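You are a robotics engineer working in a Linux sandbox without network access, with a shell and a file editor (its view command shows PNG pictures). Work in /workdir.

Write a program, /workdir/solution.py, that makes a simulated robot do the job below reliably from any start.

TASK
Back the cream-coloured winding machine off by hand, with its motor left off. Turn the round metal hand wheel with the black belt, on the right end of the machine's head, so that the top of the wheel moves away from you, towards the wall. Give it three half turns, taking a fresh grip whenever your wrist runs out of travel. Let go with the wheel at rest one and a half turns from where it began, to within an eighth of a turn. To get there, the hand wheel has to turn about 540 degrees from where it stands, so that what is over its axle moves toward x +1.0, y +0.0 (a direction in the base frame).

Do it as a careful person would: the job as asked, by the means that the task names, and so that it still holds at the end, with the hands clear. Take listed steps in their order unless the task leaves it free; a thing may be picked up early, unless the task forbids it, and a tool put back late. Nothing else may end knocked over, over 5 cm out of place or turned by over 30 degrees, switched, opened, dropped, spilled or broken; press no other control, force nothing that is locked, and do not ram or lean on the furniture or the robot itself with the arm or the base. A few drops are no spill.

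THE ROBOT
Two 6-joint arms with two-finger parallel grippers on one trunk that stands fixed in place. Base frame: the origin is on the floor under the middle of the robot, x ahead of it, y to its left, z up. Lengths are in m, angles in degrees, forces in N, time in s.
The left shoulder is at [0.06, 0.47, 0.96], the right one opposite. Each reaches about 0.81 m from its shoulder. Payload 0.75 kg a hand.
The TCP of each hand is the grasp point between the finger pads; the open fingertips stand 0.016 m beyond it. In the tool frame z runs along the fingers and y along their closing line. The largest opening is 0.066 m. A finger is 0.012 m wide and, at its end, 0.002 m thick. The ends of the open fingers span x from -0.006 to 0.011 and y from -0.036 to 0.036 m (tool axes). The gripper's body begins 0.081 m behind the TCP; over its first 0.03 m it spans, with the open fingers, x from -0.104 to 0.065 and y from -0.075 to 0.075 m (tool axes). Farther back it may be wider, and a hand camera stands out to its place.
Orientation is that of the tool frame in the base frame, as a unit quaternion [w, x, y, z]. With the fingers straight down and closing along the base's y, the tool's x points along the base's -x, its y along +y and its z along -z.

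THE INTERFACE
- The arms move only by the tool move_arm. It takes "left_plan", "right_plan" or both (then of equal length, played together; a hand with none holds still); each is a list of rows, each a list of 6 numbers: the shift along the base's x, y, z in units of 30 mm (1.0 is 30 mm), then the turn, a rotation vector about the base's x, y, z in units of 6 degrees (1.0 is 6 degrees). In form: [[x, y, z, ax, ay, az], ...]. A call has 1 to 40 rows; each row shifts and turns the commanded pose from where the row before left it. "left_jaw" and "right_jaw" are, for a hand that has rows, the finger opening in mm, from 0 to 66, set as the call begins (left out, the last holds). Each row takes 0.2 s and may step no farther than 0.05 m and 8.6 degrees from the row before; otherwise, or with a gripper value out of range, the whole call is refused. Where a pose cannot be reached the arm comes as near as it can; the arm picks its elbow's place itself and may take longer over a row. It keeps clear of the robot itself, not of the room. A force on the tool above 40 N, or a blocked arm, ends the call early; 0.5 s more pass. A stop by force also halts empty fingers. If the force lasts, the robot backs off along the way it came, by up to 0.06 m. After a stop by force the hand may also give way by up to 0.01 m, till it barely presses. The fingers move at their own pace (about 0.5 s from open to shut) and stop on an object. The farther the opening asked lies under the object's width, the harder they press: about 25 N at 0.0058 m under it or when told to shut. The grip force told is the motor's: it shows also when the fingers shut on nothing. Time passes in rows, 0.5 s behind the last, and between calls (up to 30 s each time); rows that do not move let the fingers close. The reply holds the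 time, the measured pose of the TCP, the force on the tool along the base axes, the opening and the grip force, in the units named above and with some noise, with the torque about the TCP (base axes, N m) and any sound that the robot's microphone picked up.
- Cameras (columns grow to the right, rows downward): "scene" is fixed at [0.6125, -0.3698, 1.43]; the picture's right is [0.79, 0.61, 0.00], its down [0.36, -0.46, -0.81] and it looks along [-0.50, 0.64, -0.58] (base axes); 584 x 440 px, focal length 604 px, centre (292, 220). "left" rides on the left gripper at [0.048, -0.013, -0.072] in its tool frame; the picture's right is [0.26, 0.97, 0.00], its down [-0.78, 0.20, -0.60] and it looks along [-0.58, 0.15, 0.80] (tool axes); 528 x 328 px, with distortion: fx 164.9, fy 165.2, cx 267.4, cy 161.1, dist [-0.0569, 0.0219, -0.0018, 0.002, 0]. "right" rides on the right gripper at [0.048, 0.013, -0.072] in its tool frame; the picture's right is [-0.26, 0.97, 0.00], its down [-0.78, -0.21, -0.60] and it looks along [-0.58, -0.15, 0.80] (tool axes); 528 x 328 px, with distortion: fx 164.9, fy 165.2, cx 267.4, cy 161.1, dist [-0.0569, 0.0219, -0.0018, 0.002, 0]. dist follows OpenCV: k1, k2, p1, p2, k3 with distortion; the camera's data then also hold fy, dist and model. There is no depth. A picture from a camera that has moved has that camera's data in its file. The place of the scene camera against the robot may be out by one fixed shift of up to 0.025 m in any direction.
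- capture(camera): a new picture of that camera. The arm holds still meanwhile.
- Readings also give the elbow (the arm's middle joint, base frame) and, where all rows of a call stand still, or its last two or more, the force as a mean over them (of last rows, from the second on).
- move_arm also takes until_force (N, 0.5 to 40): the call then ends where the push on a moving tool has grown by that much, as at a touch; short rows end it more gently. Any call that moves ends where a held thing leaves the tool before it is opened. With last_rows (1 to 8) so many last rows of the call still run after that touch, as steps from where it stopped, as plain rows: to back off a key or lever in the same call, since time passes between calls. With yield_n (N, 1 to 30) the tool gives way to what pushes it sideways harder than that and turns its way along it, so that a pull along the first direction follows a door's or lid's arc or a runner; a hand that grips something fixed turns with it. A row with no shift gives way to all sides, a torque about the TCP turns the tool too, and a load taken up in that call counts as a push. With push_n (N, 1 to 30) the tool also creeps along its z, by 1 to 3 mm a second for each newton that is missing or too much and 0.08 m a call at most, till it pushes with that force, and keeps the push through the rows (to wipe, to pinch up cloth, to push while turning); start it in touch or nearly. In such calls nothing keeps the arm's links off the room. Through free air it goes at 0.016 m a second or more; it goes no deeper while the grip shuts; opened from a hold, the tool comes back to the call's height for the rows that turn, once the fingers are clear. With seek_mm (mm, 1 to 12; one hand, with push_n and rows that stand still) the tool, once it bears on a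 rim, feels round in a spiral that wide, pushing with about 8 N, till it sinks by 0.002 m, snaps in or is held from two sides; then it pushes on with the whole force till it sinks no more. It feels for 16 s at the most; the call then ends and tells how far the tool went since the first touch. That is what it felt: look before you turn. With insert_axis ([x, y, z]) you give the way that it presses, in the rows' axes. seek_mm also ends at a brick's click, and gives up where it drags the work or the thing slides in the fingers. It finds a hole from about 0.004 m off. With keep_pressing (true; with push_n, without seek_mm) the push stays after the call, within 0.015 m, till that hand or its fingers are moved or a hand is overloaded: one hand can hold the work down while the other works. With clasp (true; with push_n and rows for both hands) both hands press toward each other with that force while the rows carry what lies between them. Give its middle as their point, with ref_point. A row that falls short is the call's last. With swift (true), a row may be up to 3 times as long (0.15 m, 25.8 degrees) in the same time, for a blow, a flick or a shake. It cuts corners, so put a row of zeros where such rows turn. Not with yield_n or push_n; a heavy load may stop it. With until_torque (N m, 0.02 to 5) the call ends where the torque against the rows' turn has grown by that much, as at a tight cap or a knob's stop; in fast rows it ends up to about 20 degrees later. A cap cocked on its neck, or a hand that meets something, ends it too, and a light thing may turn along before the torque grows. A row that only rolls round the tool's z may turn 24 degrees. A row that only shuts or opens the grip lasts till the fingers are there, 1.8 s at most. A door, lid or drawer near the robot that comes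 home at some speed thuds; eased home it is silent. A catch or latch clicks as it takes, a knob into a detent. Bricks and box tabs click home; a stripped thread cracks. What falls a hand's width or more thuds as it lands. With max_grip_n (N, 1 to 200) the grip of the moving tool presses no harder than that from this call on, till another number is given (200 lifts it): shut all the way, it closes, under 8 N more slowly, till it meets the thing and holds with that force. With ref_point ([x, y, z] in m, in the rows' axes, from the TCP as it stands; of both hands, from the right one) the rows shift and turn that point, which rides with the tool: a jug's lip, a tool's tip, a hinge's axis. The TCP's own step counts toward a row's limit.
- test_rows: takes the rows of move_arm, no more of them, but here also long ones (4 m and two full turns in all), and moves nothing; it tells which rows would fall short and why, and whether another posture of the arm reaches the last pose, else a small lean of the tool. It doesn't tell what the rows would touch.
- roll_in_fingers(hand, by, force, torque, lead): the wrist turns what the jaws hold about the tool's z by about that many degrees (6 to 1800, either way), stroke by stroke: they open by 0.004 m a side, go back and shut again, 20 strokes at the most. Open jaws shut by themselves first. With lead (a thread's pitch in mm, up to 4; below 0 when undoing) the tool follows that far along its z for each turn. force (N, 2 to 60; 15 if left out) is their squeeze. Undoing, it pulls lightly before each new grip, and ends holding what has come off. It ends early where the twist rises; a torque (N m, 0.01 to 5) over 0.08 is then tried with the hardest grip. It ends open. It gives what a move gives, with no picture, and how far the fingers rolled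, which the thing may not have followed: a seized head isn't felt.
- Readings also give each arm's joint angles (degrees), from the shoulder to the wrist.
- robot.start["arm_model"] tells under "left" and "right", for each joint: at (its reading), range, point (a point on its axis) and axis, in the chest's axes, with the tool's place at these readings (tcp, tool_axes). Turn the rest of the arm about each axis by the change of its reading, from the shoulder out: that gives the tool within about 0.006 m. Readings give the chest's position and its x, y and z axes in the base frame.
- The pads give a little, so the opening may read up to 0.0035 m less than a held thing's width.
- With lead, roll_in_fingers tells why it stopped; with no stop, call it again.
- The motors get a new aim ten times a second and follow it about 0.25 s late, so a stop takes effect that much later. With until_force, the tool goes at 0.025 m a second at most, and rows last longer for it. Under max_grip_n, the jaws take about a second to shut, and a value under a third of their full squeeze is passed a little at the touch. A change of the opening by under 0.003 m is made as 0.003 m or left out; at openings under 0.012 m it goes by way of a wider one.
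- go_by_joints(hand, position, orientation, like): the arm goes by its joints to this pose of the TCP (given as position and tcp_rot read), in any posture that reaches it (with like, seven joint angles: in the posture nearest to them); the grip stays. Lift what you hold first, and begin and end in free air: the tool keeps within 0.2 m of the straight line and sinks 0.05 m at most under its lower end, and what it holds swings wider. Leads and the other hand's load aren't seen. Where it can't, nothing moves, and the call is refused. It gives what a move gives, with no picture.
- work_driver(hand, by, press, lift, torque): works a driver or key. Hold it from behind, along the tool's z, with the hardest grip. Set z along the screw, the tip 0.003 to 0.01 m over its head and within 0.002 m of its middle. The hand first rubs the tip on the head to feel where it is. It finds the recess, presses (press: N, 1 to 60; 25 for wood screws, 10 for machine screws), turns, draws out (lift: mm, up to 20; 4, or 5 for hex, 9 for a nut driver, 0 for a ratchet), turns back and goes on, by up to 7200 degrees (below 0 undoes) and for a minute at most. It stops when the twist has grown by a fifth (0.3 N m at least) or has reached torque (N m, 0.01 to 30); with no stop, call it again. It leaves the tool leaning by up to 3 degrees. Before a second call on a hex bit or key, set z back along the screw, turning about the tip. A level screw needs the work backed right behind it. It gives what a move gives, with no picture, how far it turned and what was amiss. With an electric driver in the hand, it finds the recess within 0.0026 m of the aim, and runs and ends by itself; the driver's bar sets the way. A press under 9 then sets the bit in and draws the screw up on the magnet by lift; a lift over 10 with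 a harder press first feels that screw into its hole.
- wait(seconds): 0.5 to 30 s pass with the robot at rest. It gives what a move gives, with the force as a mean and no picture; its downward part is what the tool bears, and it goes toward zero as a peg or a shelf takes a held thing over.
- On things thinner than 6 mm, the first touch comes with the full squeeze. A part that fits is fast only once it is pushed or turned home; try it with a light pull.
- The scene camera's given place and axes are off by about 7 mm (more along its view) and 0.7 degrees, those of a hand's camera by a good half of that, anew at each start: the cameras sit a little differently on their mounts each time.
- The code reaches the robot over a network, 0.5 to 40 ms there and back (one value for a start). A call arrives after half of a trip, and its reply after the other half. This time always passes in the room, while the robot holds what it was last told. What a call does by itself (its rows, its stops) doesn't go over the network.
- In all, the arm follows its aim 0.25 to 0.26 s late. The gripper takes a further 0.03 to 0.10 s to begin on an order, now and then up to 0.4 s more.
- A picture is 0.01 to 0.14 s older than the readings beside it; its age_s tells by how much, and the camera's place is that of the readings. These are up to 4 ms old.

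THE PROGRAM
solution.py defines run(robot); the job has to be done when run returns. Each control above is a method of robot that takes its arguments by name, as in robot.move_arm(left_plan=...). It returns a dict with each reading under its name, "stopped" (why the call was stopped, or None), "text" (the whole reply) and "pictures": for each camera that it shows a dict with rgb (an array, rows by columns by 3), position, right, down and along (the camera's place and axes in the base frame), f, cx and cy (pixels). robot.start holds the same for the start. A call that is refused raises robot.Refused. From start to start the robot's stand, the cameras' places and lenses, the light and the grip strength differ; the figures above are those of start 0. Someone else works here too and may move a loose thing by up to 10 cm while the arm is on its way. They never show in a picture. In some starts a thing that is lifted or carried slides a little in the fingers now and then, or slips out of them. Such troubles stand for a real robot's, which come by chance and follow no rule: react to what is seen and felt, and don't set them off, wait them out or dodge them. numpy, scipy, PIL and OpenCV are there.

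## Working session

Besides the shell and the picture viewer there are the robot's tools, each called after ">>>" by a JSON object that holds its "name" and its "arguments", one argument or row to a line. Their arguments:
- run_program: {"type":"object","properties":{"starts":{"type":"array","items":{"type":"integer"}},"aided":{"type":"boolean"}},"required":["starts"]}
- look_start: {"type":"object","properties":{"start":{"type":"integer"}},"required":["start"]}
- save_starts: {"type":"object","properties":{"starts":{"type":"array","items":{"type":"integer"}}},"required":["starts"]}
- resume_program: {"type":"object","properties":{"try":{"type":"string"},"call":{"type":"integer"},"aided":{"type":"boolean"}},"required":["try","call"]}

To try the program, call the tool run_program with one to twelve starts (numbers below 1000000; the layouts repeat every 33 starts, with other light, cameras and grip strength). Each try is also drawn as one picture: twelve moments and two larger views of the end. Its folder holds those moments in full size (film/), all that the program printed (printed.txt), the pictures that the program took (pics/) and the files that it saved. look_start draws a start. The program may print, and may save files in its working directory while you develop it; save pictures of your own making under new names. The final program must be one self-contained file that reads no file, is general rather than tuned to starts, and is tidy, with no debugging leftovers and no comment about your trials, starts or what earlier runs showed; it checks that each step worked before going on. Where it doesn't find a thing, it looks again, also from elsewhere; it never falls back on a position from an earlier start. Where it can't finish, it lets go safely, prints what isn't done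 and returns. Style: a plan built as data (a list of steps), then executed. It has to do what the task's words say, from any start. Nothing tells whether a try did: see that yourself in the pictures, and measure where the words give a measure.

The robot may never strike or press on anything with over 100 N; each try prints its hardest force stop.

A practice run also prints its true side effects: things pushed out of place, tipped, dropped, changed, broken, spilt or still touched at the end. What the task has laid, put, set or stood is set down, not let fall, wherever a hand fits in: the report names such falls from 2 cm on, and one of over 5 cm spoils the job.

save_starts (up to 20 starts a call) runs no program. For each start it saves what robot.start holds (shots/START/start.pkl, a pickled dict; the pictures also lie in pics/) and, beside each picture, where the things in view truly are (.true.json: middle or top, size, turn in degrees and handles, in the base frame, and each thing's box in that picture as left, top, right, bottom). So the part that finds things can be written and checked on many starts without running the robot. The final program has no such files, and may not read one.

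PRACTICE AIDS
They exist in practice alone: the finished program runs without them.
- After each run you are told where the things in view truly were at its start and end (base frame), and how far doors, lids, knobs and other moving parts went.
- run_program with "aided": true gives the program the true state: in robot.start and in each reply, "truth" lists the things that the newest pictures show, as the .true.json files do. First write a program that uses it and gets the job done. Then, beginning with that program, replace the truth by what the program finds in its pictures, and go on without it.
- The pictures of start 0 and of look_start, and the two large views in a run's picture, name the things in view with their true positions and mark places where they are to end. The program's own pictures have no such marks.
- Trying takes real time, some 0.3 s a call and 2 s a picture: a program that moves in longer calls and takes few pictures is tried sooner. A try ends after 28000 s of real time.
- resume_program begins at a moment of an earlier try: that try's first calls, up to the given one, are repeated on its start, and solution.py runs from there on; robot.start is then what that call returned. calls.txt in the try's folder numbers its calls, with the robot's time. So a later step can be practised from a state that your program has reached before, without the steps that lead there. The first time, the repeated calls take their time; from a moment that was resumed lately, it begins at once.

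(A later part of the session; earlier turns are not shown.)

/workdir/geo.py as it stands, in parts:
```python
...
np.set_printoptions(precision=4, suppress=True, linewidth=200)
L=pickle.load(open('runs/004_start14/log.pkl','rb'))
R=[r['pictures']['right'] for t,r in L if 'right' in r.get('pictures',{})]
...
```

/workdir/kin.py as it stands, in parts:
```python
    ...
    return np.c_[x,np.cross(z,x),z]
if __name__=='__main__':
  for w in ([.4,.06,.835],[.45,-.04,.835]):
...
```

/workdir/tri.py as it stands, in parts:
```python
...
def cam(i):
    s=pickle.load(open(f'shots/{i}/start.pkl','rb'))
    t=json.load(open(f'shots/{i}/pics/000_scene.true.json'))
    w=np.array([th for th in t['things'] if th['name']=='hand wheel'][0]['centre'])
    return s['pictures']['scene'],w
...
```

>>> {"name": "run_program", "arguments": {
  "starts": [14],
  "aided": true
}}

```text
start 14: the program ran to its end; ended at 74 s after 59 calls; force stops 0; side effects: none; picture: runs/005_start14/film.png
truly, at the start (base frame, m): hand wheel middle [0.45, 0.01, 0.835], turned to 0.0 degrees (shut 0.0, open 360.0); long hex bolt middle [0.6, 0.183, 0.929], turned 93.0 degrees; short hex bolt middle [0.597, 0.116, 0.929], turned 87.0 degrees; red parts tray middle [0.6, 0.149, 0.944], turned -87.0 degrees; medium hex bolt middle [0.601, 0.149, 0.929], turned -90.0 degrees; tape measure middle [0.58, 0.012, 0.951], turned -82.0 degrees; short hammer middle [0.59, 0.292, 0.935], turned -90.0 degrees; pliers middle [0.623, -0.183, 0.926], turned -70.0 degrees; tape measure middle [0.675, 0.03, 0.951], turned -80.0 degrees; bit case snap lid middle [0.684, 0.335, 0.969], turned to -0.0 degrees (shut 0.0, open 100.0); long measuring tape middle [0.605, 0.456, 0.95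], turned -10.0 degrees
truly, at the end (base frame, m): hand wheel middle [0.45, 0.01, 0.835], turned to -446.5 degrees (shut 0.0, open 360.0); pliers middle [0.623, -0.183, 0.926], turned -70.0 degrees; tape measure middle [0.58, 0.012, 0.951], turned -82.0 degrees; short hex bolt middle [0.597, 0.116, 0.929], turned 87.0 degrees; tape measure middle [0.675, 0.03, 0.951], turned -80.0 degrees; red parts tray middle [0.6, 0.149, 0.944], turned -87.0 degrees; medium hex bolt middle [0.601, 0.149, 0.929], turned -90.0 degrees; long hex bolt middle [0.6, 0.183, 0.929], turned 93.0 degrees; short hammer middle [0.59, 0.292, 0.935], turned -90.0 degrees; bit case snap lid middle [0.684, 0.335, 0.969], turned to -0.0 degrees (shut 0.0, open 100.0)
truly, parts that move: hand wheel turns from 0 (shut) to 360 (open) degrees: 0 at the start, -446.5 to 0.2 on the way, -446.5 at the end; bit case snap lid turns from 0 (shut) to 100 (open) degrees: -0 at the start, -0 to -0 on the way, -0 at the end
e [0.4449, -0.0174, 0.8322] [-0.612, 0.619, 0.352, 0.344] [33.3, 56.5, 0.0, 87.0, -62.9, -70.5, -117.0] F [-5.0, -2.0, 4.6] [0.07, 0.06, -0.07] 0.0498 0.0 [] -299.0
    err [-0.0031 -0.0017 -0.0091] [-0.8154  1.0329  0.2778]
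cap [-299.0]
shut t 54.9 None [0.4428, -0.0167, 0.8338] [0.614, -0.614, -0.356, -0.346] [33.3, 56.5, 0.0, 87.1, -62.9, -71.1, -117.5] F [-4.8, -7.2, 5.4] [-0.12, 0.0, 0.11] 0.0324 33.1 [] -297.8
    err [-0.0052 -0.001  -0.0075] [-0.4051  0.4901  0.7016]
cap [-297.8]
roll t 56.9 None [0.443, -0.0168, 0.8335] [-0.682, 0.684, 0.187, 0.177] [33.3, 56.5, 0.0, 87.1, -62.9, -71.0, -88.0] F [-7.3, -6.3, 6.3] [-0.03, -0.04, -0.17] 0.0324 32.5 [] -327.3
    err [-0.005  -0.0011 -0.0078] [-0.3664  0.158   0.741 ]
cap [-327.3]
roll t 58.8 None [0.4431, -0.0169, 0.833] [-0.703, 0.711, 0.003, -0.008] [33.3, 56.5, 0.0, 87.0, -63.2, -70.8, -57.5] F [-14.7, -11.7, 7.6] [0.77, 0.02, 0.07] 0.0324 32.9 [] -357.5
    err [-0.0049 -0.0012 -0.0083] [-0.6483  0.4052  0.8914]
cap [-357.5]
roll t 60.8 None [0.443, -0.017, 0.8325] [-0.679, 0.688, -0.178, -0.185] [33.3, 56.5, 0.0, 87.0, -63.1, -70.8, -28.2] F [2.1, -1.3, 1.9] [-0.33, -0.12, 0.39] 0.0321 32.9 [] -386.6
    err [-0.005  -0.0013 -0.0088] [-0.5575 -0.2572  0.7365]
cap [-386.6]
roll t 62.7 None [0.4428, -0.017, 0.832] [-0.607, 0.618, -0.352, -0.355] [33.3, 56.5, 0.0, 87.1, -63.2, -70.8, 2.0] F [-4.0, -5.1, 5.7] [-0.55, -0.12, 0.32] 0.0321 33.5 [] -416.6
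    err [-0.0052 -0.0013 -0.0093] [-0.6503 -0.0178  0.6561]
cap [-416.6]
roll t 64.7 None [0.4423, -0.017, 0.8319] [-0.493, 0.507, -0.499, -0.501] [33.3, 56.5, 0.0, 87.1, -63.2, -70.8, 31.9] F [-3.5, -6.2, 4.5] [-0.38, -0.11, 0.2] 0.0321 32.9 [] -446.5
    err [-0.0057 -0.0013 -0.0094] [-0.6875  0.      0.9167]
cap [-446.5]
open t 66.4 None [0.4443, -0.0171, 0.8311] [0.493, -0.502, 0.505, 0.5] [33.3, 56.5, 0.0, 87.2, -62.8, -70.4, 32.3] F [0.2, -0.3, 0.9] [0.3, -0.08, 0.29] 0.0501 0.0 [] -446.5
    err [-0.0037 -0.0014 -0.0102] [-0.8021  0.5729  0.2292]
cap [-446.5]
back t 71.7 None [0.4447, -0.0172, 0.8312] [-0.612, 0.619, 0.352, 0.345] [33.3, 56.6, 0.0, 87.0, -62.8, -70.5, -117.2] F [-3.4, -1.4, 2.4] [0.08, 0.05, -0.03] 0.0501 0.1 [] -446.5
    err [-0.0033 -0.0015 -0.0101] [-0.7746  0.9624  0.2075]
cap [-446.5]
out t 74.5 None [0.4437, -0.0902, 0.8176] [-0.698, 0.716, -0.01, -0.013] [25.1, 54.7, 0.0, 96.3, -68.4, -77.0, -61.5] F [9.3, 5.4, -12.3] [-0.19, -0.05, -0.17] 0.0501 0.2 [] -446.5
    err [-0.0043 -0.0025 -0.0237] [-1.4585  1.8637  0.2431]
```

```bash
cd /workdir; grep -v '^cap' runs/005_start14/printed.txt | head -50 | cut -c1-230; python3 - <<'E'
import pickle,cv2,numpy as np,glob
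L=pickle.load(open('runs/005_start14/log.pkl','rb'))
R=[r['pictures']['right']['rgb'][:,:,::-1] for t,r in L if 'right' in r.get('pictures',{})]
print(len(R))
R=[R[i] for i in (0,1,2,3,5,7,8,9,10)]
cv2.imwrite('pics/a.png',np.vstack([np.hstack(R[i*3:i*3+3]) for i in range(3)]))
E
```

```text
out t 2.1 None [0.3341, -0.2165, 1.1553] [-0.01, 0.0, 1.0, -0.008] [42.7, 7.3, 0.0, 62.2, 0.1, 111.9, 42.7] F [8.9, 10.3, 5.9] [0.25, -0.41, -0.07] 0.066 0.1 [] 0.0
    err [ 0.0041  0.0035 -0.0047] [-0.3449  0.8012 -0.1176]
flip t 6.6 None [0.3647, -0.1475, 1.1062] [-0.701, 0.713, -0.012, -0.012] [22.0, 1.6, 0.0, 118.1, -79.5, -70.6, -29.5] F [12.1, 7.6, -1.9] [-0.13, 0.06, -0.48] 0.066 0.1 [] 0.0
above t 8.8 None [0.4367, -0.1307, 1.0122] [-0.702, 0.713, -0.004, -0.006] [20.3, 23.6, 0.0, 107.1, -77.1, -74.2, -41.6] F [-13.0, -3.9, 3.4] [-0.39, -0.04, -0.27] 0.066 0.1 [] 0.0
    err [-0.0033 -0.0007 -0.0078] [-0.8908  0.8098  0.162 ]
down t 11.3 None [0.4362, -0.1306, 0.8369] [-0.702, 0.712, -0.005, -0.005] [20.4, 49.7, 0.0, 103.8, -71.9, -80.3, -64.2] F [-9.2, -3.3, 8.1] [-0.49, 0.0, -0.09] 0.066 0.0 [] 0.0
    err [-0.0038 -0.0006 -0.0081] [-0.8104  0.8104  0.    ]
near t 14.0 None [0.4452, -0.0601, 0.8345] [-0.613, 0.618, 0.352, 0.345] [28.5, 53.8, 0.0, 93.4, -66.0, -74.6, -119.5] F [-10.7, -7.2, 7.9] [0.37, 0.03, 0.25] 0.0501 0.0 [] 0.0
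    err [-0.0028 -0.0024 -0.0068] [-0.6343  0.9624  0.2886]
in t 16.0 None [0.4455, -0.0189, 0.8341] [-0.611, 0.618, 0.355, 0.346] [33.0, 56.2, 0.0, 87.2, -63.2, -70.5, -117.3] F [-11.4, -8.8, 8.8] [0.34, -0.07, 0.35] 0.0501 0.0 [] 0.0
    err [-0.0025 -0.0032 -0.0072] [-0.8554  0.6006  0.3478]
shut t 17.7 None [0.4441, -0.0184, 0.8354] [0.615, -0.614, -0.355, -0.346] [33.1, 56.2, 0.0, 87.2, -63.1, -71.1, -117.4] F [-6.9, -10.4, 8.3] [-0.49, 0.05, 0.0] 0.0318 32.7 [] 0.2
    err [-0.0039 -0.0027 -0.0059] [-0.2943  0.6006  0.6718]
roll t 19.7 None [0.445, -0.0186, 0.8344] [-0.681, 0.685, 0.187, 0.179] [33.1, 56.2, 0.0, 87.2, -63.0, -70.8, -88.0] F [-3.6, -4.5, 5.2] [-0.2, -0.08, 0.16] 0.0318 33.3 [] -29.2
    err [-0.003  -0.0029 -0.0069] [-0.4808  0.0015  0.5423]
roll t 21.6 None [0.4453, -0.0186, 0.8328] [-0.703, 0.711, 0.001, -0.002] [33.1, 56.3, 0.0, 87.2, -63.0, -70.6, -57.9] F [-1.4, -3.1, 3.6] [-0.23, -0.13, 0.39] 0.0318 33.7 [] -59.4
    err [-0.0027 -0.0029 -0.0085] [-0.6483  0.081   0.2431]
roll t 23.6 None [0.4444, -0.0186, 0.8316] [-0.677, 0.688, -0.183, -0.184] [33.1, 56.4, 0.0, 87.3, -63.1, -70.5, -28.1] F [1.7, -1.5, 2.7] [-0.33, -0.13, 0.4] 0.0318 33.0 [] -89.3
    err [-0.0036 -0.0029 -0.0097] [-0.8404  0.0978  0.3091]
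roll t 25.5 None [0.4437, -0.0184, 0.8305] [-0.604, 0.62, -0.355, -0.355] [33.1, 56.4, 0.0, 87.3, -63.4, -70.5, 2.1] F [-7.0, -7.1, 5.6] [-0.45, -0.1, 0.2] 0.0315 33.4 [] -119.4
    err [-0.0043 -0.0027 -0.0108] [-1.1221  0.2331  0.6478]
roll t 27.5 None [0.4421, -0.0185, 0.8301] [-0.491, 0.508, -0.502, -0.499] [33.2, 56.5, 0.0, 87.3, -63.6, -70.7, 32.0] F [-0.6, -4.9, 2.9] [-0.44, -0.13, 0.46] 0.0315 32.5 [] -149.3
    err [-0.0059 -0.0028 -0.0112] [-1.1459  0.1146  0.8021]
open t 29.2 None [0.4447, -0.0186, 0.8313] [0.493, -0.5, 0.506, 0.5] [33.2, 56.5, 0.0, 87.3, -62.7, -70.6, 32.3] F [0.8, -1.9, 1.9] [0.3, -0.07, 0.28] 0.0495 0.0 [] -149.3
    err [-0.0033 -0.0029 -0.01  ] [-0.7452  0.7452  0.0573]
back t 34.6 None [0.4451, -0.0182, 0.831] [-0.612, 0.62, 0.35, 0.344] [33.2, 56.6, 0.0, 87.2, -62.8, -70.5, -117.1] F [-4.7, -5.0, 3.8] [0.44, 0.08, 0.12] 0.0495 0.0 [] -149.3
    err [-0.0029 -0.0025 -0.0103] [-0.8046  1.2138  0.0969]
shut t 36.3 None [0.4423, -0.0177, 0.833] [0.614, -0.614, -0.356, -0.344] [33.3, 56.5, 0.0, 87.2, -63.1, -71.1, -117.5] F [1.3, -4.9, 2.3] [0.27, 0.03, 0.62] 0.0318 32.6 [] -148.9
    err [-0.0057 -0.002  -0.0083] [-0.4864  0.6309  0.8425]
roll t 38.3 None [0.4423, -0.0177, 0.8331] [-0.682, 0.684, 0.188, 0.178] [33.3, 56.5, 0.0, 87.3, -63.0, -71.1, -88.3] F [1.1, -3.4, 2.9] [-0.5, -0.12, 0.08] 0.0318 32.9 [] -178.3
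    err [-0.0057 -0.002  -0.0082] [-0.3663  0.0015  0.7407]
roll t 40.2 None [0.4423, -0.0176, 0.8331] [-0.705, 0.71, 0.004, -0.006] [33.3, 56.4, 0.0, 87.3, -63.0, -71.1, -58.0] F [-6.6, -8.4, 4.0] [0.49, -0.07, 0.35] 0.0318 33.2 [] -208.7
    err [-0.0057 -0.0019 -0.0082] [-0.4049  0.162   0.8098]
roll t 42.2 None [0.4423, -0.0176, 0.8332] [-0.679, 0.686, -0.181, -0.189] [33.3, 56.4, 0.0, 87.3, -63.0, -71.1, -28.0] F [-7.0, -8.8, 5.0] [0.36, -0.05, 0.32] 0.0318 33.6 [] -238.7
    err [-0.0057 -0.0019 -0.0081] [-0.3801  0.3326  0.7729]
roll t 44.1 None [0.4423, -0.0176, 0.8332] [-0.608, 0.617, -0.351, -0.357] [33.3, 56.4, 0.0, 87.3, -63.0, -71.1, 1.8] F [-0.1, -4.7, 2.3] [0.04, -0.1, 0.69] 0.0318 33.4 [] -268.5
    err [-0.0057 -0.0019 -0.0081] [-0.3883  0.0523  0.7853]
roll t 46.1 None [0.4424, -0.0177, 0.8332] [0.493, -0.503, 0.5, 0.504] [33.3, 56.4, 0.0, 87.3, -63.1, -71.0, 32.3] F [-12.9, -9.9, 7.7] [-0.01, -0.01, -0.53] 0.0318 33.0 [] -299.0
    err [-0.0056 -0.002  -0.0081] [-0.3438  0.4584  0.8021]
open t 47.8 None [0.4443, -0.0178, 0.8326] [0.494, -0.5, 0.504, 0.501] [33.3, 56.4, 0.0, 87.3, -62.6, -70.6, 32.3] F [0.1, -1.7, 2.7] [0.29, -0.01, 0.33] 0.0498 0.1 [] -299.0
    err [-0.0037 -0.0021 -0.0087] [-0.5159  0.6306  0.172 ]
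back t 53.1 None [0.4449, -0.0174, 0.8322] [-0.612, 0.619, 0.352, 0.344] [33.3, 56.5, 0.0, 87.0, -62.9, -70.5, -117.0] F [-5.0, -2.0, 4.6] [0.07, 0.06, -0.07] 0.0498 0.0 [] -299.0
    err [-0.0031 -0.0017 -0.0091] [-0.8154  1.0329  0.2778]
shut t 54.9 None [0.4428, -0.0167, 0.8338] [0.614, -0.614, -0.356, -0.346] [33.3, 56.5, 0.0, 87.1, -62.9, -71.1, -117.5] F [-4.8, -7.2, 5.4] [-0.12, 0.0, 0.11] 0.0324 33.1 [] -297.8
    err [-0.0052 -0.001  -0.0075] [-0.4051  0.4901  0.7016]
roll t 56.9 None [0.443, -0.0168, 0.8335] [-0.682, 0.684, 0.187, 0.177] [33.3, 56.5, 0.0, 87.1, -62.9, -71.0, -88.0] F [-7.3, -6.3, 6.3] [-0.03, -0.04, -0.17] 0.0324 32.5 [] -327.3
    err [-0.005  -0.0011 -0.0078] [-0.3664  0.158   0.741 ]
roll t 58.8 None [0.4431, -0.0169, 0.833] [-0.703, 0.711, 0.003, -0.008] [33.3, 56.5, 0.0, 87.0, -63.2, -70.8, -57.5] F [-14.7, -11.7, 7.6] [0.77, 0.02, 0.07] 0.0324 32.9 [] -357.5
    err [-0.0049 -0.0012 -0.0083] [-0.6483  0.4052  0.8914]
roll t 60.8 None [0.443, -0.017, 0.8325] [-0.679, 0.688, -0.178, -0.185] [33.3, 56.5, 0.0, 87.0, -63.1, -70.8, -28.2] F [2.1, -1.3, 1.9] [-0.33, -0.12, 0.39] 0.0321 32.9 [] -386.6
26
```

View /workdir/pics/a.png

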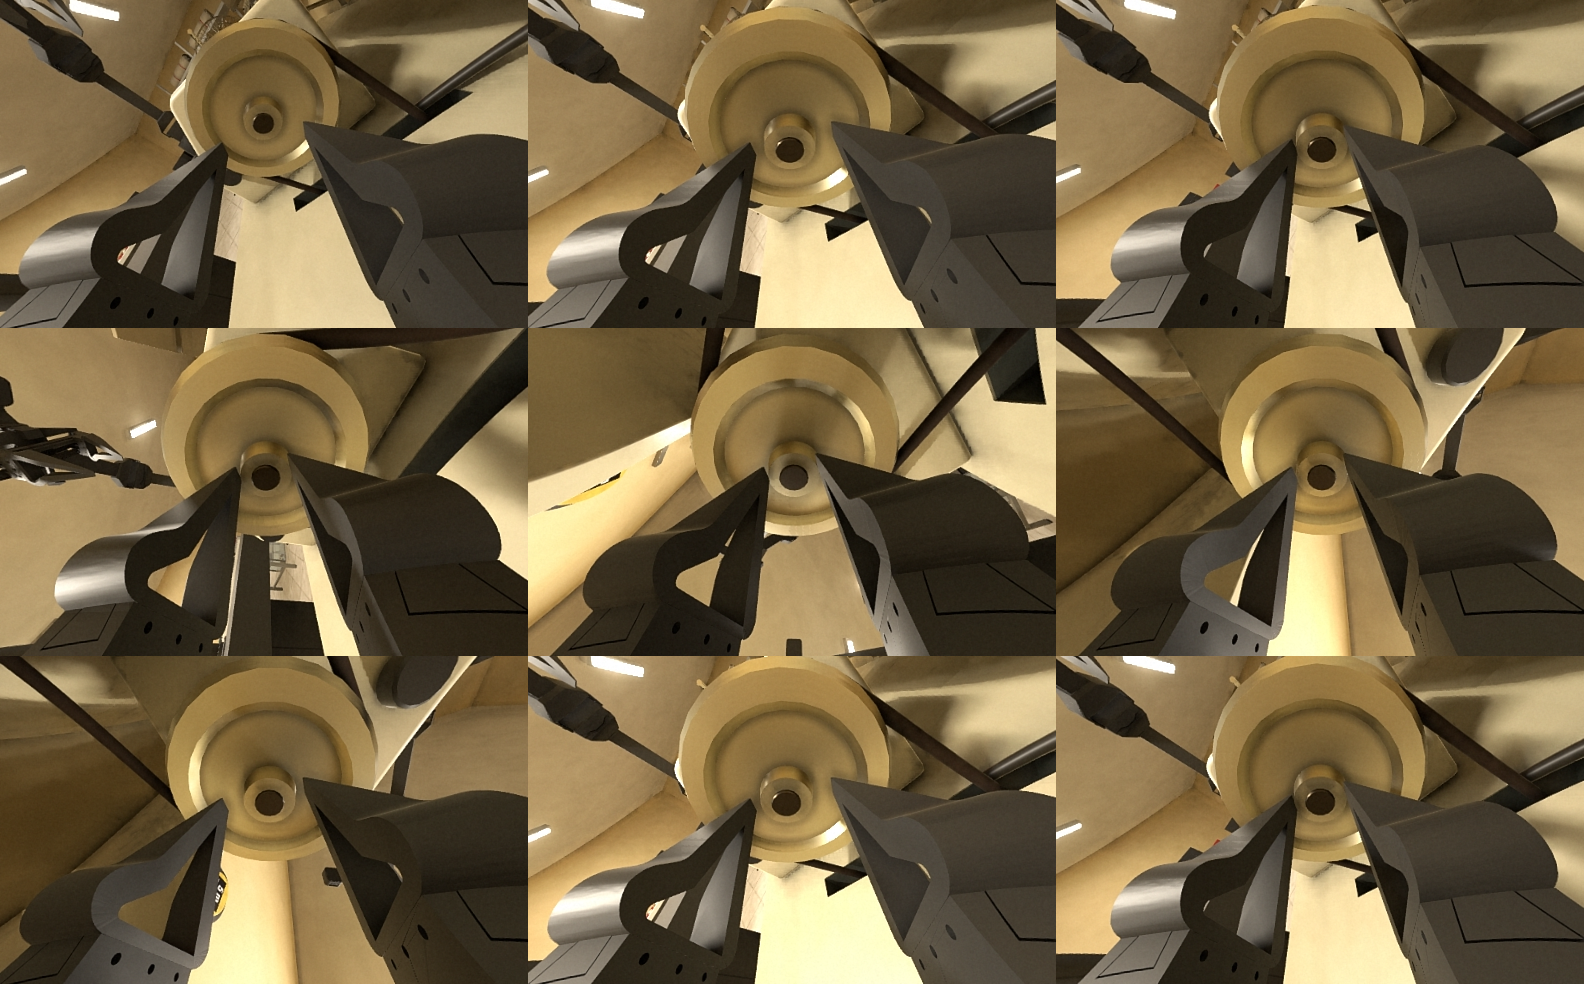

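View /workdir/runs/005_start14/film.png

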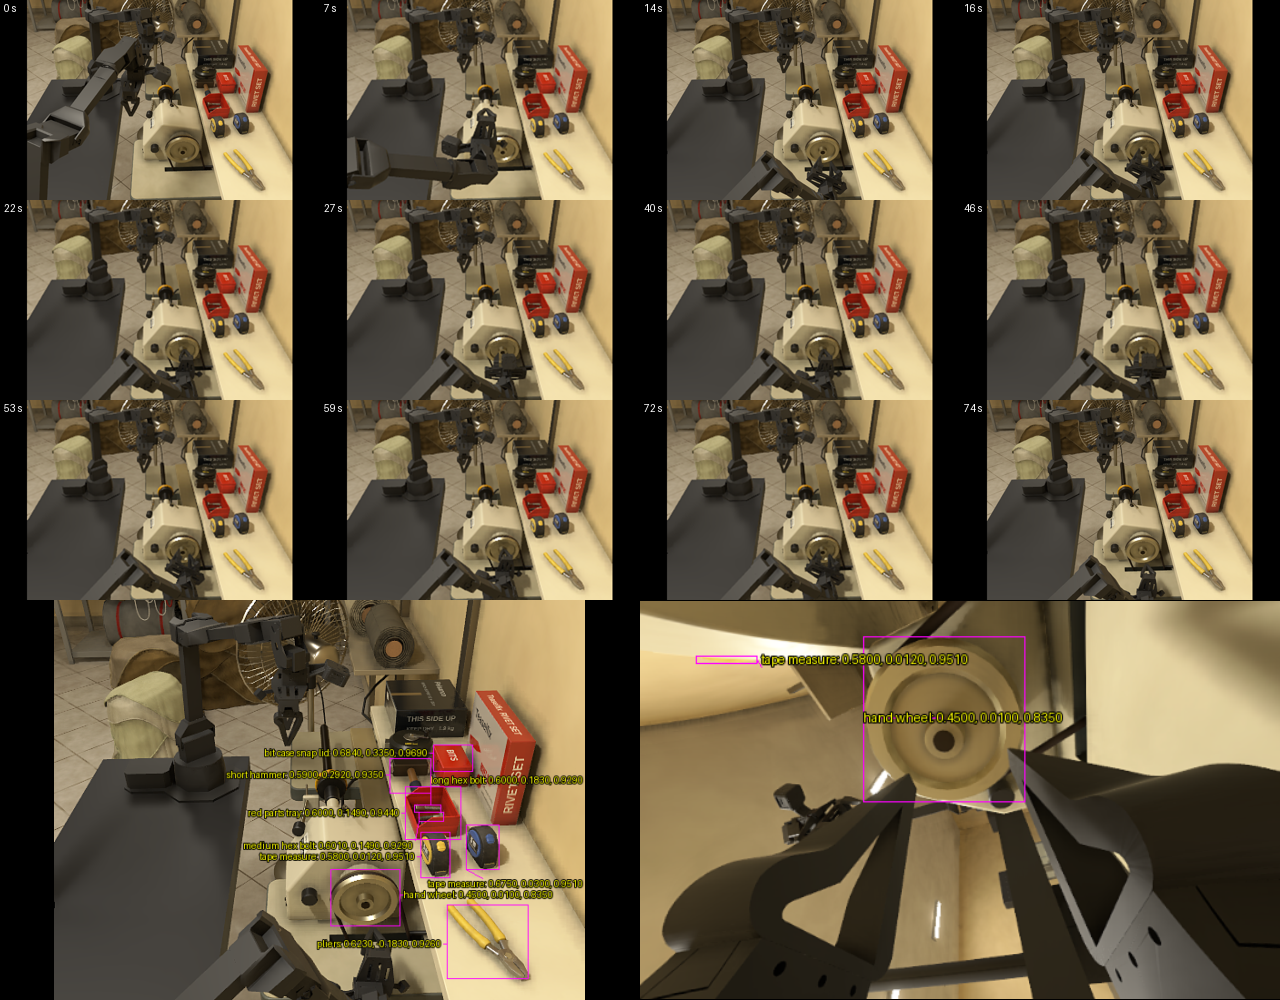

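```bash
cd /workdir; python3 - <<'E'
import pickle,cv2,numpy as np,glob
L=pickle.load(open('runs/005_start14/log.pkl','rb'))
R=[r['pictures']['right']['rgb'][:,:,::-1] for t,r in L if 'right' in r.get('pictures',{})]
def enh(ims):
    g=np.mean([np.log(i.astype(np.float32).mean(2)+5) for i in ims],0)
    g=cv2.GaussianBlur(g,(0,0),0.7)-cv2.GaussianBlur(g,(0,0),4)
    g=np.clip(128+g*2500,0,255).astype(np.uint8)[0:215,150:390]
    return cv2.cvtColor(cv2.resize(g,None,fx=2.2,fy=2.2,interpolation=cv2.INTER_CUBIC),cv2.COLOR_GRAY2BGR)
a=np.hstack([enh(R[2:8]),enh(R[10:16]),enh(R[18:24])])
b=np.hstack([enh([R[1]]),enh([R[9]]),enh([R[17]])])
cv2.imwrite('pics/a.png',np.vstack([a,b]))
z=[cv2.resize(R[i][100:190,200:340],None,fx=5.5,fy=5.5,interpolation=cv2.INTER_CUBIC) for i in (1,8,2,5)]
cv2.imwrite('pics/b.png',np.vstack([np.hstack(z[:2]),np.hstack(z[2:])]))
from scipy.spatial.transform import Rotation as Rot
np.set_printoptions(precision=4, suppress=True, linewidth=200)
for i in range(0,33,2):
    s=pickle.load(open(f'shots/{i}/start.pkl','rb'));p=s['pictures']['right'];q=s['right_tcp_rot'];T=Rot.from_quat([*q[1:],q[0]]).as_matrix()
    print(i,T.T@(p['position']-s['right_position']),T.T@p['along'],T.T@p['right'],p['f'],p['fy'],p['cx'],p['cy'],p['dist'])
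E
```

```text
0 [ 0.0485  0.0132 -0.0725] [-0.5766 -0.1527  0.8026] [-0.2547  0.967   0.001 ] 164.9 165.2 267.4 161.1 [-0.0569  0.0219 -0.0018  0.002   0.    ]
2 [ 0.0484  0.0123 -0.0723] [-0.5777 -0.1523  0.802 ] [-0.2549  0.9669 -0.0001] 164.9 165.2 267.4 161.1 [-0.0569  0.0219 -0.0018  0.002   0.    ]
4 [ 0.0477  0.0129 -0.0723] [-0.5786 -0.1541  0.8009] [-0.2549  0.967   0.0018] 164.9 165.2 267.4 161.1 [-0.0569  0.0219 -0.0018  0.002   0.    ]
6 [ 0.0478  0.0133 -0.0724] [-0.578  -0.1536  0.8014] [-0.2565  0.9666  0.0002] 164.9 165.2 267.4 161.1 [-0.0569  0.0219 -0.0018  0.002   0.    ]
8 [ 0.048   0.0129 -0.0728] [-0.5768 -0.1521  0.8027] [-0.2556  0.9667 -0.0005] 164.9 165.2 267.4 161.1 [-0.0569  0.0219 -0.0018  0.002   0.    ]
10 [ 0.0488  0.0124 -0.0726] [-0.5773 -0.1544  0.8017] [-0.2575  0.9664  0.0007] 164.9 165.2 267.4 161.1 [-0.0569  0.0219 -0.0018  0.002   0.    ]
12 [ 0.0487  0.0126 -0.0726] [-0.5764 -0.1528  0.8027] [-0.2566  0.9665 -0.0002] 164.9 165.2 267.4 161.1 [-0.0569  0.0219 -0.0018  0.002   0.    ]
14 [ 0.0479  0.0127 -0.0726] [-0.5768 -0.1522  0.8026] [-0.2564  0.9666 -0.0009] 164.9 165.2 267.4 161.1 [-0.0569  0.0219 -0.0018  0.002   0.    ]
16 [ 0.0481  0.0132 -0.0723] [-0.5773 -0.1552  0.8016] [-0.2578  0.9662  0.0015] 164.9 165.2 267.4 161.1 [-0.0569  0.0219 -0.0018  0.002   0.    ]
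18 [ 0.0486  0.0136 -0.0724] [-0.5768 -0.1522  0.8025] [-0.2553  0.9669 -0.0002] 164.9 165.2 267.4 161.1 [-0.0569  0.0219 -0.0018  0.002   0.    ]
20 [ 0.0482  0.0125 -0.0722] [-0.5783 -0.1527  0.8014] [-0.2561  0.9667 -0.0005] 164.9 165.2 267.4 161.1 [-0.0569  0.0219 -0.0018  0.002   0.    ]
22 [ 0.0485  0.013  -0.0724] [-0.5766 -0.1532  0.8025] [-0.2562  0.9667  0.0004] 164.9 165.2 267.4 161.1 [-0.0569  0.0219 -0.0018  0.002   0.    ]
24 [ 0.0484  0.0125 -0.0723] [-0.5774 -0.153   0.802 ] [-0.2562  0.9666  0.    ] 164.9 165.2 267.4 161.1 [-0.0569  0.0219 -0.0018  0.002   0.    ]
26 [ 0.0485  0.0122 -0.0728] [-0.5781 -0.1516  0.8018] [-0.2559  0.9666 -0.0018] 164.9 165.2 267.4 161.1 [-0.0569  0.0219 -0.0018  0.002   0.    ]
28 [ 0.0484  0.0126 -0.0726] [-0.5746 -0.1537  0.804 ] [-0.2572  0.9663  0.0009] 164.9 165.2 267.4 161.1 [-0.0569  0.0219 -0.0018  0.002   0.    ]
30 [ 0.0478  0.0136 -0.0726] [-0.5753 -0.1525  0.8036] [-0.2574  0.9663 -0.0009] 164.9 165.2 267.4 161.1 [-0.0569  0.0219 -0.0018  0.002   0.    ]
32 [ 0.048   0.0132 -0.0724] [-0.5762 -0.1522  0.803 ] [-0.255   0.9669  0.0001] 164.9 165.2 267.4 161.1 [-0.0569  0.0219 -0.0018  0.002   0.    ]
```

View /workdir/pics/a.png

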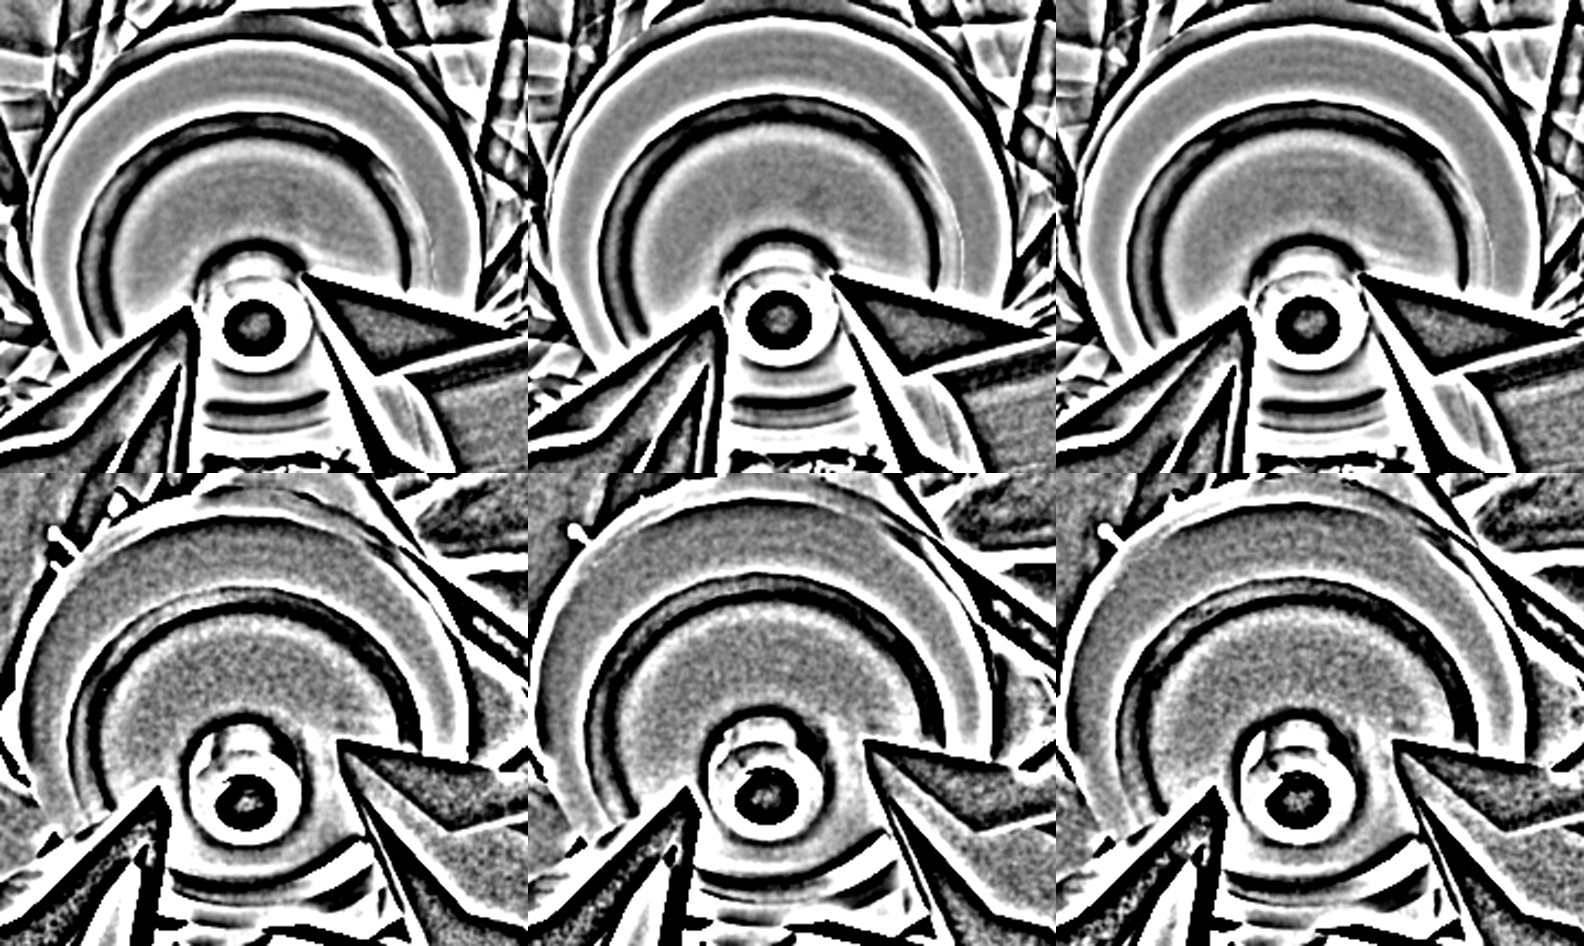

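View /workdir/pics/b.png

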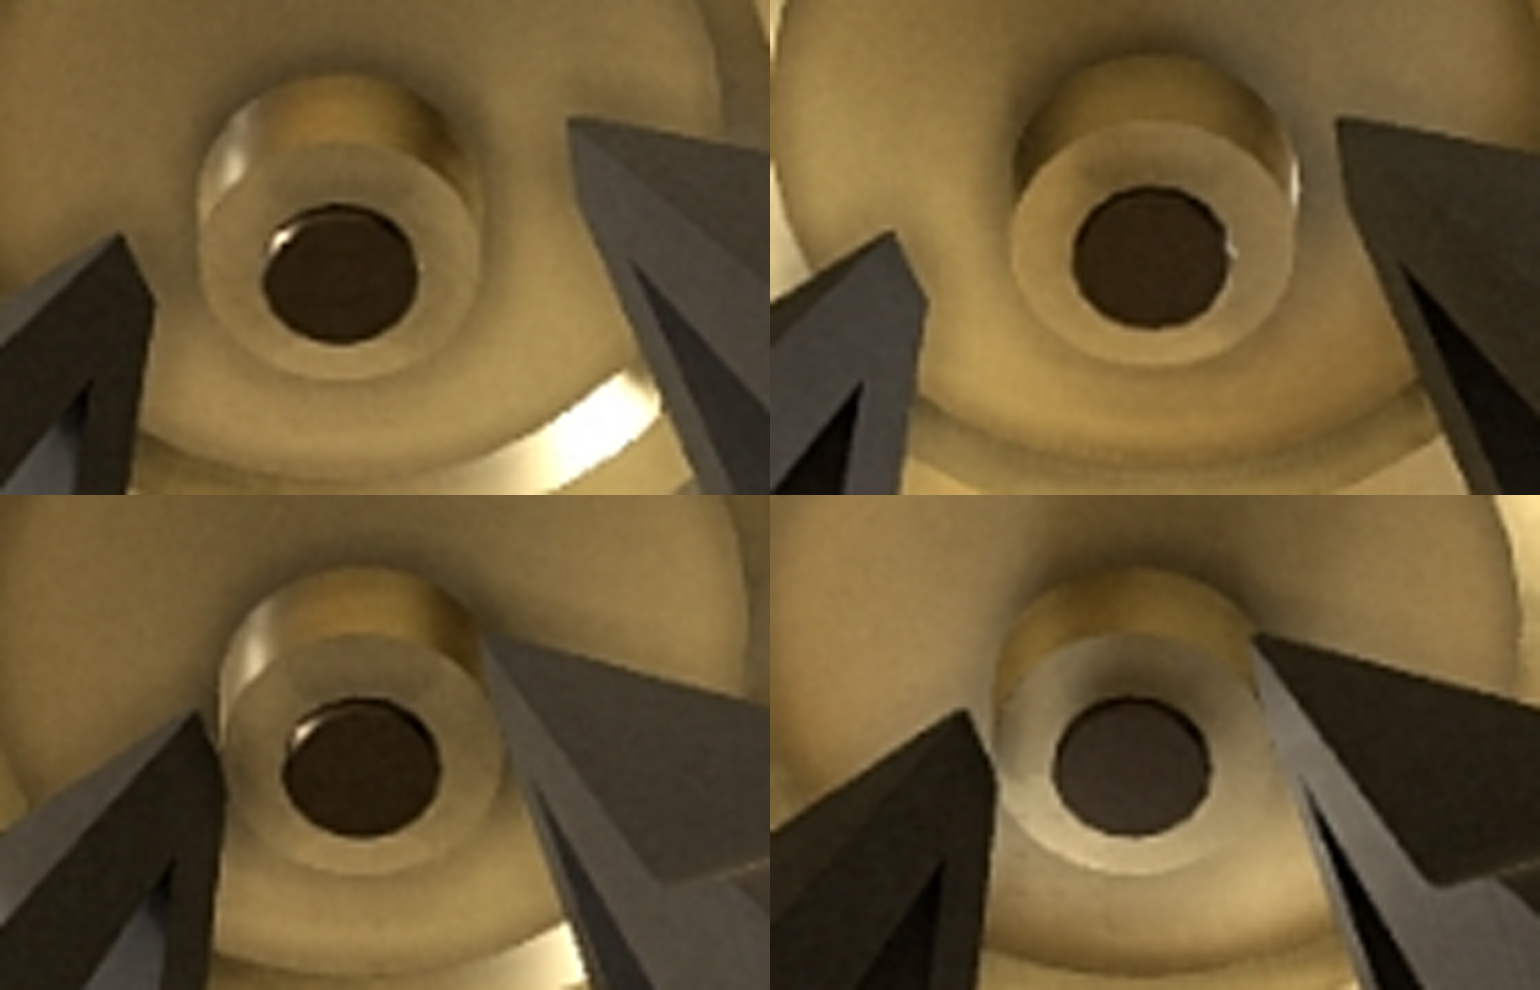

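```bash
cd /workdir; cat > calib.py <<'E'
import pickle,cv2,numpy as np,json
from scipy.optimize import least_squares
from scipy.ndimage import map_coordinates
from scipy.spatial.transform import Rotation as Rot
np.set_printoptions(precision=4, suppress=True, linewidth=200)
class View:
    def __init__(s,p):
        s.o=np.array(p['position'],float);A=np.array([p['right'],p['down'],p['along']],float)
        u,_,vt=np.linalg.svd(A);s.A=u@vt
        s.f=np.array([p['f'],p.get('fy',p['f'])]);s.c=np.array([p['cx'],p['cy']]);s.d=np.array(p.get('dist',np.zeros(5)),float)
        s.rgb=p['rgb'];s.L=cv2.GaussianBlur(np.log(p['rgb'].astype(np.float32)+12),(0,0),0.7)
    def proj(s,X):
        P=(X-s.o)@s.A.T;x=P[...,0]/P[...,2];y=P[...,1]/P[...,2];r=x*x+y*y;k1,k2,p1,p2,k3=s.d
        g=1+r*(k1+r*(k2+r*k3))
        return np.stack([x*g+2*p1*x*y+p2*(r+2*x*x),y*g+p1*(r+2*y*y)+2*p2*x*y],-1)*s.f+s.c
    def ray(s,uv):
        K=np.array([[s.f[0],0,s.c[0]],[0,s.f[1],s.c[1]],[0,0,1]])
        x=cv2.undistortPoints(np.array(uv,float).reshape(1,1,2),K,s.d).ravel()
        d=np.r_[x,1]@s.A;return d/np.linalg.norm(d)
T=np.linspace(0,2*np.pi,96,endpoint=False)
def circ(pose,r,h,t=T):
    R=Rot.from_rotvec([pose[3],0,pose[4]]).as_matrix()
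    return pose[:3]+np.stack([r*np.cos(t),np.full_like(t,h),r*np.sin(t)],-1)@R.T
def edges(v,pose,r,h,k):
    p=v.proj(circ(pose,r,h));q=v.proj(circ(pose,r*1.01,h));t=v.proj(circ(pose,r,h,T+0.01))-p
    n=np.c_[t[:,1],-t[:,0]];n/=np.linalg.norm(n,axis=1)[:,None];n*=np.sign(((q-p)*n).sum(1))[:,None]
    o=np.arange(-k-0.5,k+0.51,0.25);P=p[:,None]+n[:,None]*o[None,:,None]
    I=np.stack([map_coordinates(v.L[...,c],[P[...,1],P[...,0]],order=1,mode='nearest') for c in range(3)],-1)
    g=np.linalg.norm(I[:,4:]-I[:,:-4],axis=2);o=o[2:-2]
    pk=np.zeros_like(g);m=(g[:,1:-1]>g[:,:-2])&(g[:,1:-1]>=g[:,2:]);pk[:,1:-1]=g[:,1:-1]*m
    j=(pk*np.exp(-0.5*(o/(0.7*k))**2)).argmax(1);w=pk[np.arange(len(j)),j]
    ok=(w>0.03)&(w<0.7+(r<0.01))&(p[:,0]>2)&(p[:,1]>2)&(p[:,0]<v.L.shape[1]-3)&(p[:,1]<v.L.shape[0]-3)
    return p+n*o[j][:,None],n,ok
def draw(v,pose,prof,z=3,size=500):
    c=v.proj(circ(pose,0,0.01))[0];sc=size/(np.ptp(v.proj(circ(pose,0.075,0.01)),axis=0).max())
    M=np.array([[sc,0,size/2-sc*c[0]],[0,sc,size/2-sc*c[1]]])
    im=cv2.warpAffine(v.rgb[:,:,::-1].copy(),M,(size,size),flags=cv2.INTER_CUBIC)
    for r,h in prof:
        for p in v.proj(circ(pose,r,h,T[::2])): cv2.circle(im,tuple(((p*sc+M[:,2])*16).astype(int)),14,(255,255,0),-1,cv2.LINE_AA,4)
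    return im
if __name__=='__main__':
    V=[];P=[]
    L=pickle.load(open('runs/004_start14/log.pkl','rb'))
    V+=[View(r['pictures']['right']) for t,r in L if 'right' in r.get('pictures',{})]
    L=pickle.load(open('runs/005_start14/log.pkl','rb'))
    V+=[View(r['pictures']['right']) for t,r in L if 'right' in r.get('pictures',{})][0:9:2]
    for v in V:
        c=np.array([0.444,-0.0097,0.8338]);u=v.proj(c)
        m=(v.rgb.mean(2)<65).astype(np.uint8);n,lab,st,cc=cv2.connectedComponentsWithStats(m)
        k=np.argmin(np.linalg.norm(cc-u,axis=1)+1e3*(st[:,4]<100));d=v.ray(cc[k]);P.append(np.r_[v.o+d*((c-v.o)@d),0,0])
    nh=len(V)
    for i in [1,4,9,11,15,16,19,21,23,26,27,32,2,5,17,30,31]:
        s=pickle.load(open(f'shots/{i}/start.pkl','rb'));v=View(s['pictures']['scene'])
        w=np.array([th for th in json.load(open(f'shots/{i}/pics/000_scene.true.json'))['things'] if th['name']=='hand wheel'][0]['centre'])
        c=w-[0,0.02,0];u=v.proj(c)
        g=cv2.GaussianBlur(v.L.mean(2),(0,0),3)-cv2.GaussianBlur(v.L.mean(2),(0,0),7)
        yy,xx=np.indices(g.shape);g[np.hypot(xx-u[0],yy-u[1])>24]=9;y,x=np.unravel_index(g.argmin(),g.shape)
        d=v.ray([x,y]);V.append(v);P.append(np.r_[v.o+d*((c-v.o)@d),0,0])
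    P=np.array(P);P0=P.copy()
    prof=np.array([[0.009,0],[0.016,0.001],[0.045,0.017],[0.05,0.009],[0.062,0.009]])
    cv2.imwrite('pics/b.png',np.vstack([np.hstack([draw(V[i],P[i],prof) for i in r]) for r in ([0,2,7],[nh,nh+5,nh+6])]))
    for it,k in enumerate([4,3,3,2,2,1.5,1.5,1.2]):
        E=[[edges(v,p,r,h,k*(1 if i<nh else 0.8)) for r,h in prof] for i,(v,p) in enumerate(zip(V,P))]
        def res1(i,p,pr):
            return np.concatenate([((V[i].proj(circ(p,r,h))-e)*n).sum(1)[ok] for (r,h),(e,n,ok) in zip(pr,E[i])]+[(p[:3]-P0[i,:3])/0.01,p[3:]/(0.05 if i<nh else 0.01)])
        def res(x):
            pr=x[:10].reshape(5,2)
            return np.concatenate([res1(i,x[10+5*i:15+5*i],pr) for i in range(len(V))]+[[pr[0,1]*1e6]])
        x=least_squares(res,np.r_[prof.ravel(),P.ravel()],loss='cauchy',f_scale=0.7,x_scale=0.01,max_nfev=8).x
        prof=x[:10].reshape(5,2);P=x[10:].reshape(-1,5);print(prof.ravel())
    for p,p0,v in zip(P,P0,V): print(p[:3],np.degrees(p[3:]),np.linalg.norm(p[:3]-v.o)/np.linalg.norm(p0[:3]-v.o))
    cv2.imwrite('pics/a.png',np.vstack([np.hstack([draw(V[i],P[i],prof) for i in r]) for r in ([0,2,7],[nh,nh+5,nh+6])]))
E
time python3 calib.py
```

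```text
[ 0.009  -0.      0.0161  0.0013  0.0472  0.015   0.0517  0.0075  0.0637  0.0065]
[0.009  0.     0.0161 0.0014 0.0478 0.0149 0.052  0.0075 0.0641 0.0063]
[0.009  0.     0.0161 0.0014 0.0479 0.015  0.0521 0.0075 0.0642 0.0063]
[0.009  0.     0.0161 0.0014 0.0479 0.0151 0.052  0.0075 0.0642 0.0063]
[0.009  0.     0.0161 0.0014 0.048  0.0152 0.0521 0.0075 0.0642 0.0063]
[0.009  0.     0.0161 0.0014 0.048  0.0152 0.052  0.0075 0.0642 0.0063]
[0.009  0.     0.0161 0.0014 0.048  0.0153 0.052  0.0075 0.0642 0.0063]
[0.009  0.     0.0161 0.0014 0.048  0.0153 0.052  0.0075 0.0642 0.0063]
[ 0.4514 -0.006   0.8329] [-0.8544  0.9188] 1.0096033123572004
[ 0.4386 -0.0032  0.8352] [0.0491 1.1516] 1.0384271905157563
[ 0.4398 -0.0037  0.8348] [-0.2449  1.0167] 1.0491975281966837
[ 0.4385 -0.0041  0.833 ] [-0.1255  1.0979] 1.0491837242454465
[ 0.4425 -0.0039  0.8352] [-0.5157  1.0807] 1.042693245950636
[ 0.4445 -0.0039  0.834 ] [-0.7296  1.4523] 1.0391676852332874
[ 0.4381 -0.0037  0.8322] [-0.0973  1.4177] 1.0578374666855603
[ 0.4394 -0.004   0.8325] [-0.0822  1.2955] 1.073749651685957
[ 0.4405 -0.0041  0.8355] [-0.1319  1.2253] 1.0702145150588855
[ 0.4532 -0.0018  0.8346] [-1.6879  1.1345] 1.0700417745348803
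[ 0.4455 -0.0038  0.8348] [-0.6969  1.5746] 1.0592324801198023
[ 0.3898 -0.0053  0.8454] [ 0.098  -0.1161] 0.9954071705449409
[0.3788 0.0376 0.8444] [0.1923 0.3219] 0.9969272505388457
[0.3876 0.0056 0.8464] [ 1.0775 -0.0044] 0.9989144016793373
[ 0.4476 -0.0684  0.8324] [-0.6753  0.084 ] 0.9946923852266021
[ 0.4464 -0.0625  0.849 ] [0.6789 0.1184] 0.9844945687141838
[0.3995 0.0217 0.844 ] [-0.0995  0.3147] 0.9787845712853508
[ 0.4579 -0.0605  0.839 ] [0.1075 0.7261] 1.001655379074823
[0.4023 0.0103 0.8468] [0.0386 0.029 ] 1.0024846473450726
[ 0.4446 -0.0399  0.8417] [ 0.2889 -0.0116] 1.0047560140489176
[ 0.4457 -0.0048  0.8296] [-0.4645  0.2096] 1.0075017034029403
[ 0.4601 -0.0571  0.8448] [-0.306  -0.4061] 0.9912349573907883
[ 0.4612 -0.0487  0.8518] [ 0.6177 -0.0773] 0.9965177149427481
[ 0.4255 -0.0084  0.7912] [0.601  0.0858] 1.056515499558287
[ 0.3809 -0.0131  0.7716] [ 0.0699 -0.4466] 1.0736842275091572
[ 0.3767 -0.0229  0.8387] [-0.8518  1.1365] 0.9957179890492116
[ 0.4651 -0.0142  0.8313] [0.1781 0.1867] 0.9989378714617536
[ 0.4522 -0.0456  0.8364] [-0.1694  0.0126] 1.0099451426782005
real	0m44.929s
user	0m54.016s
sys	0m0.444s
```

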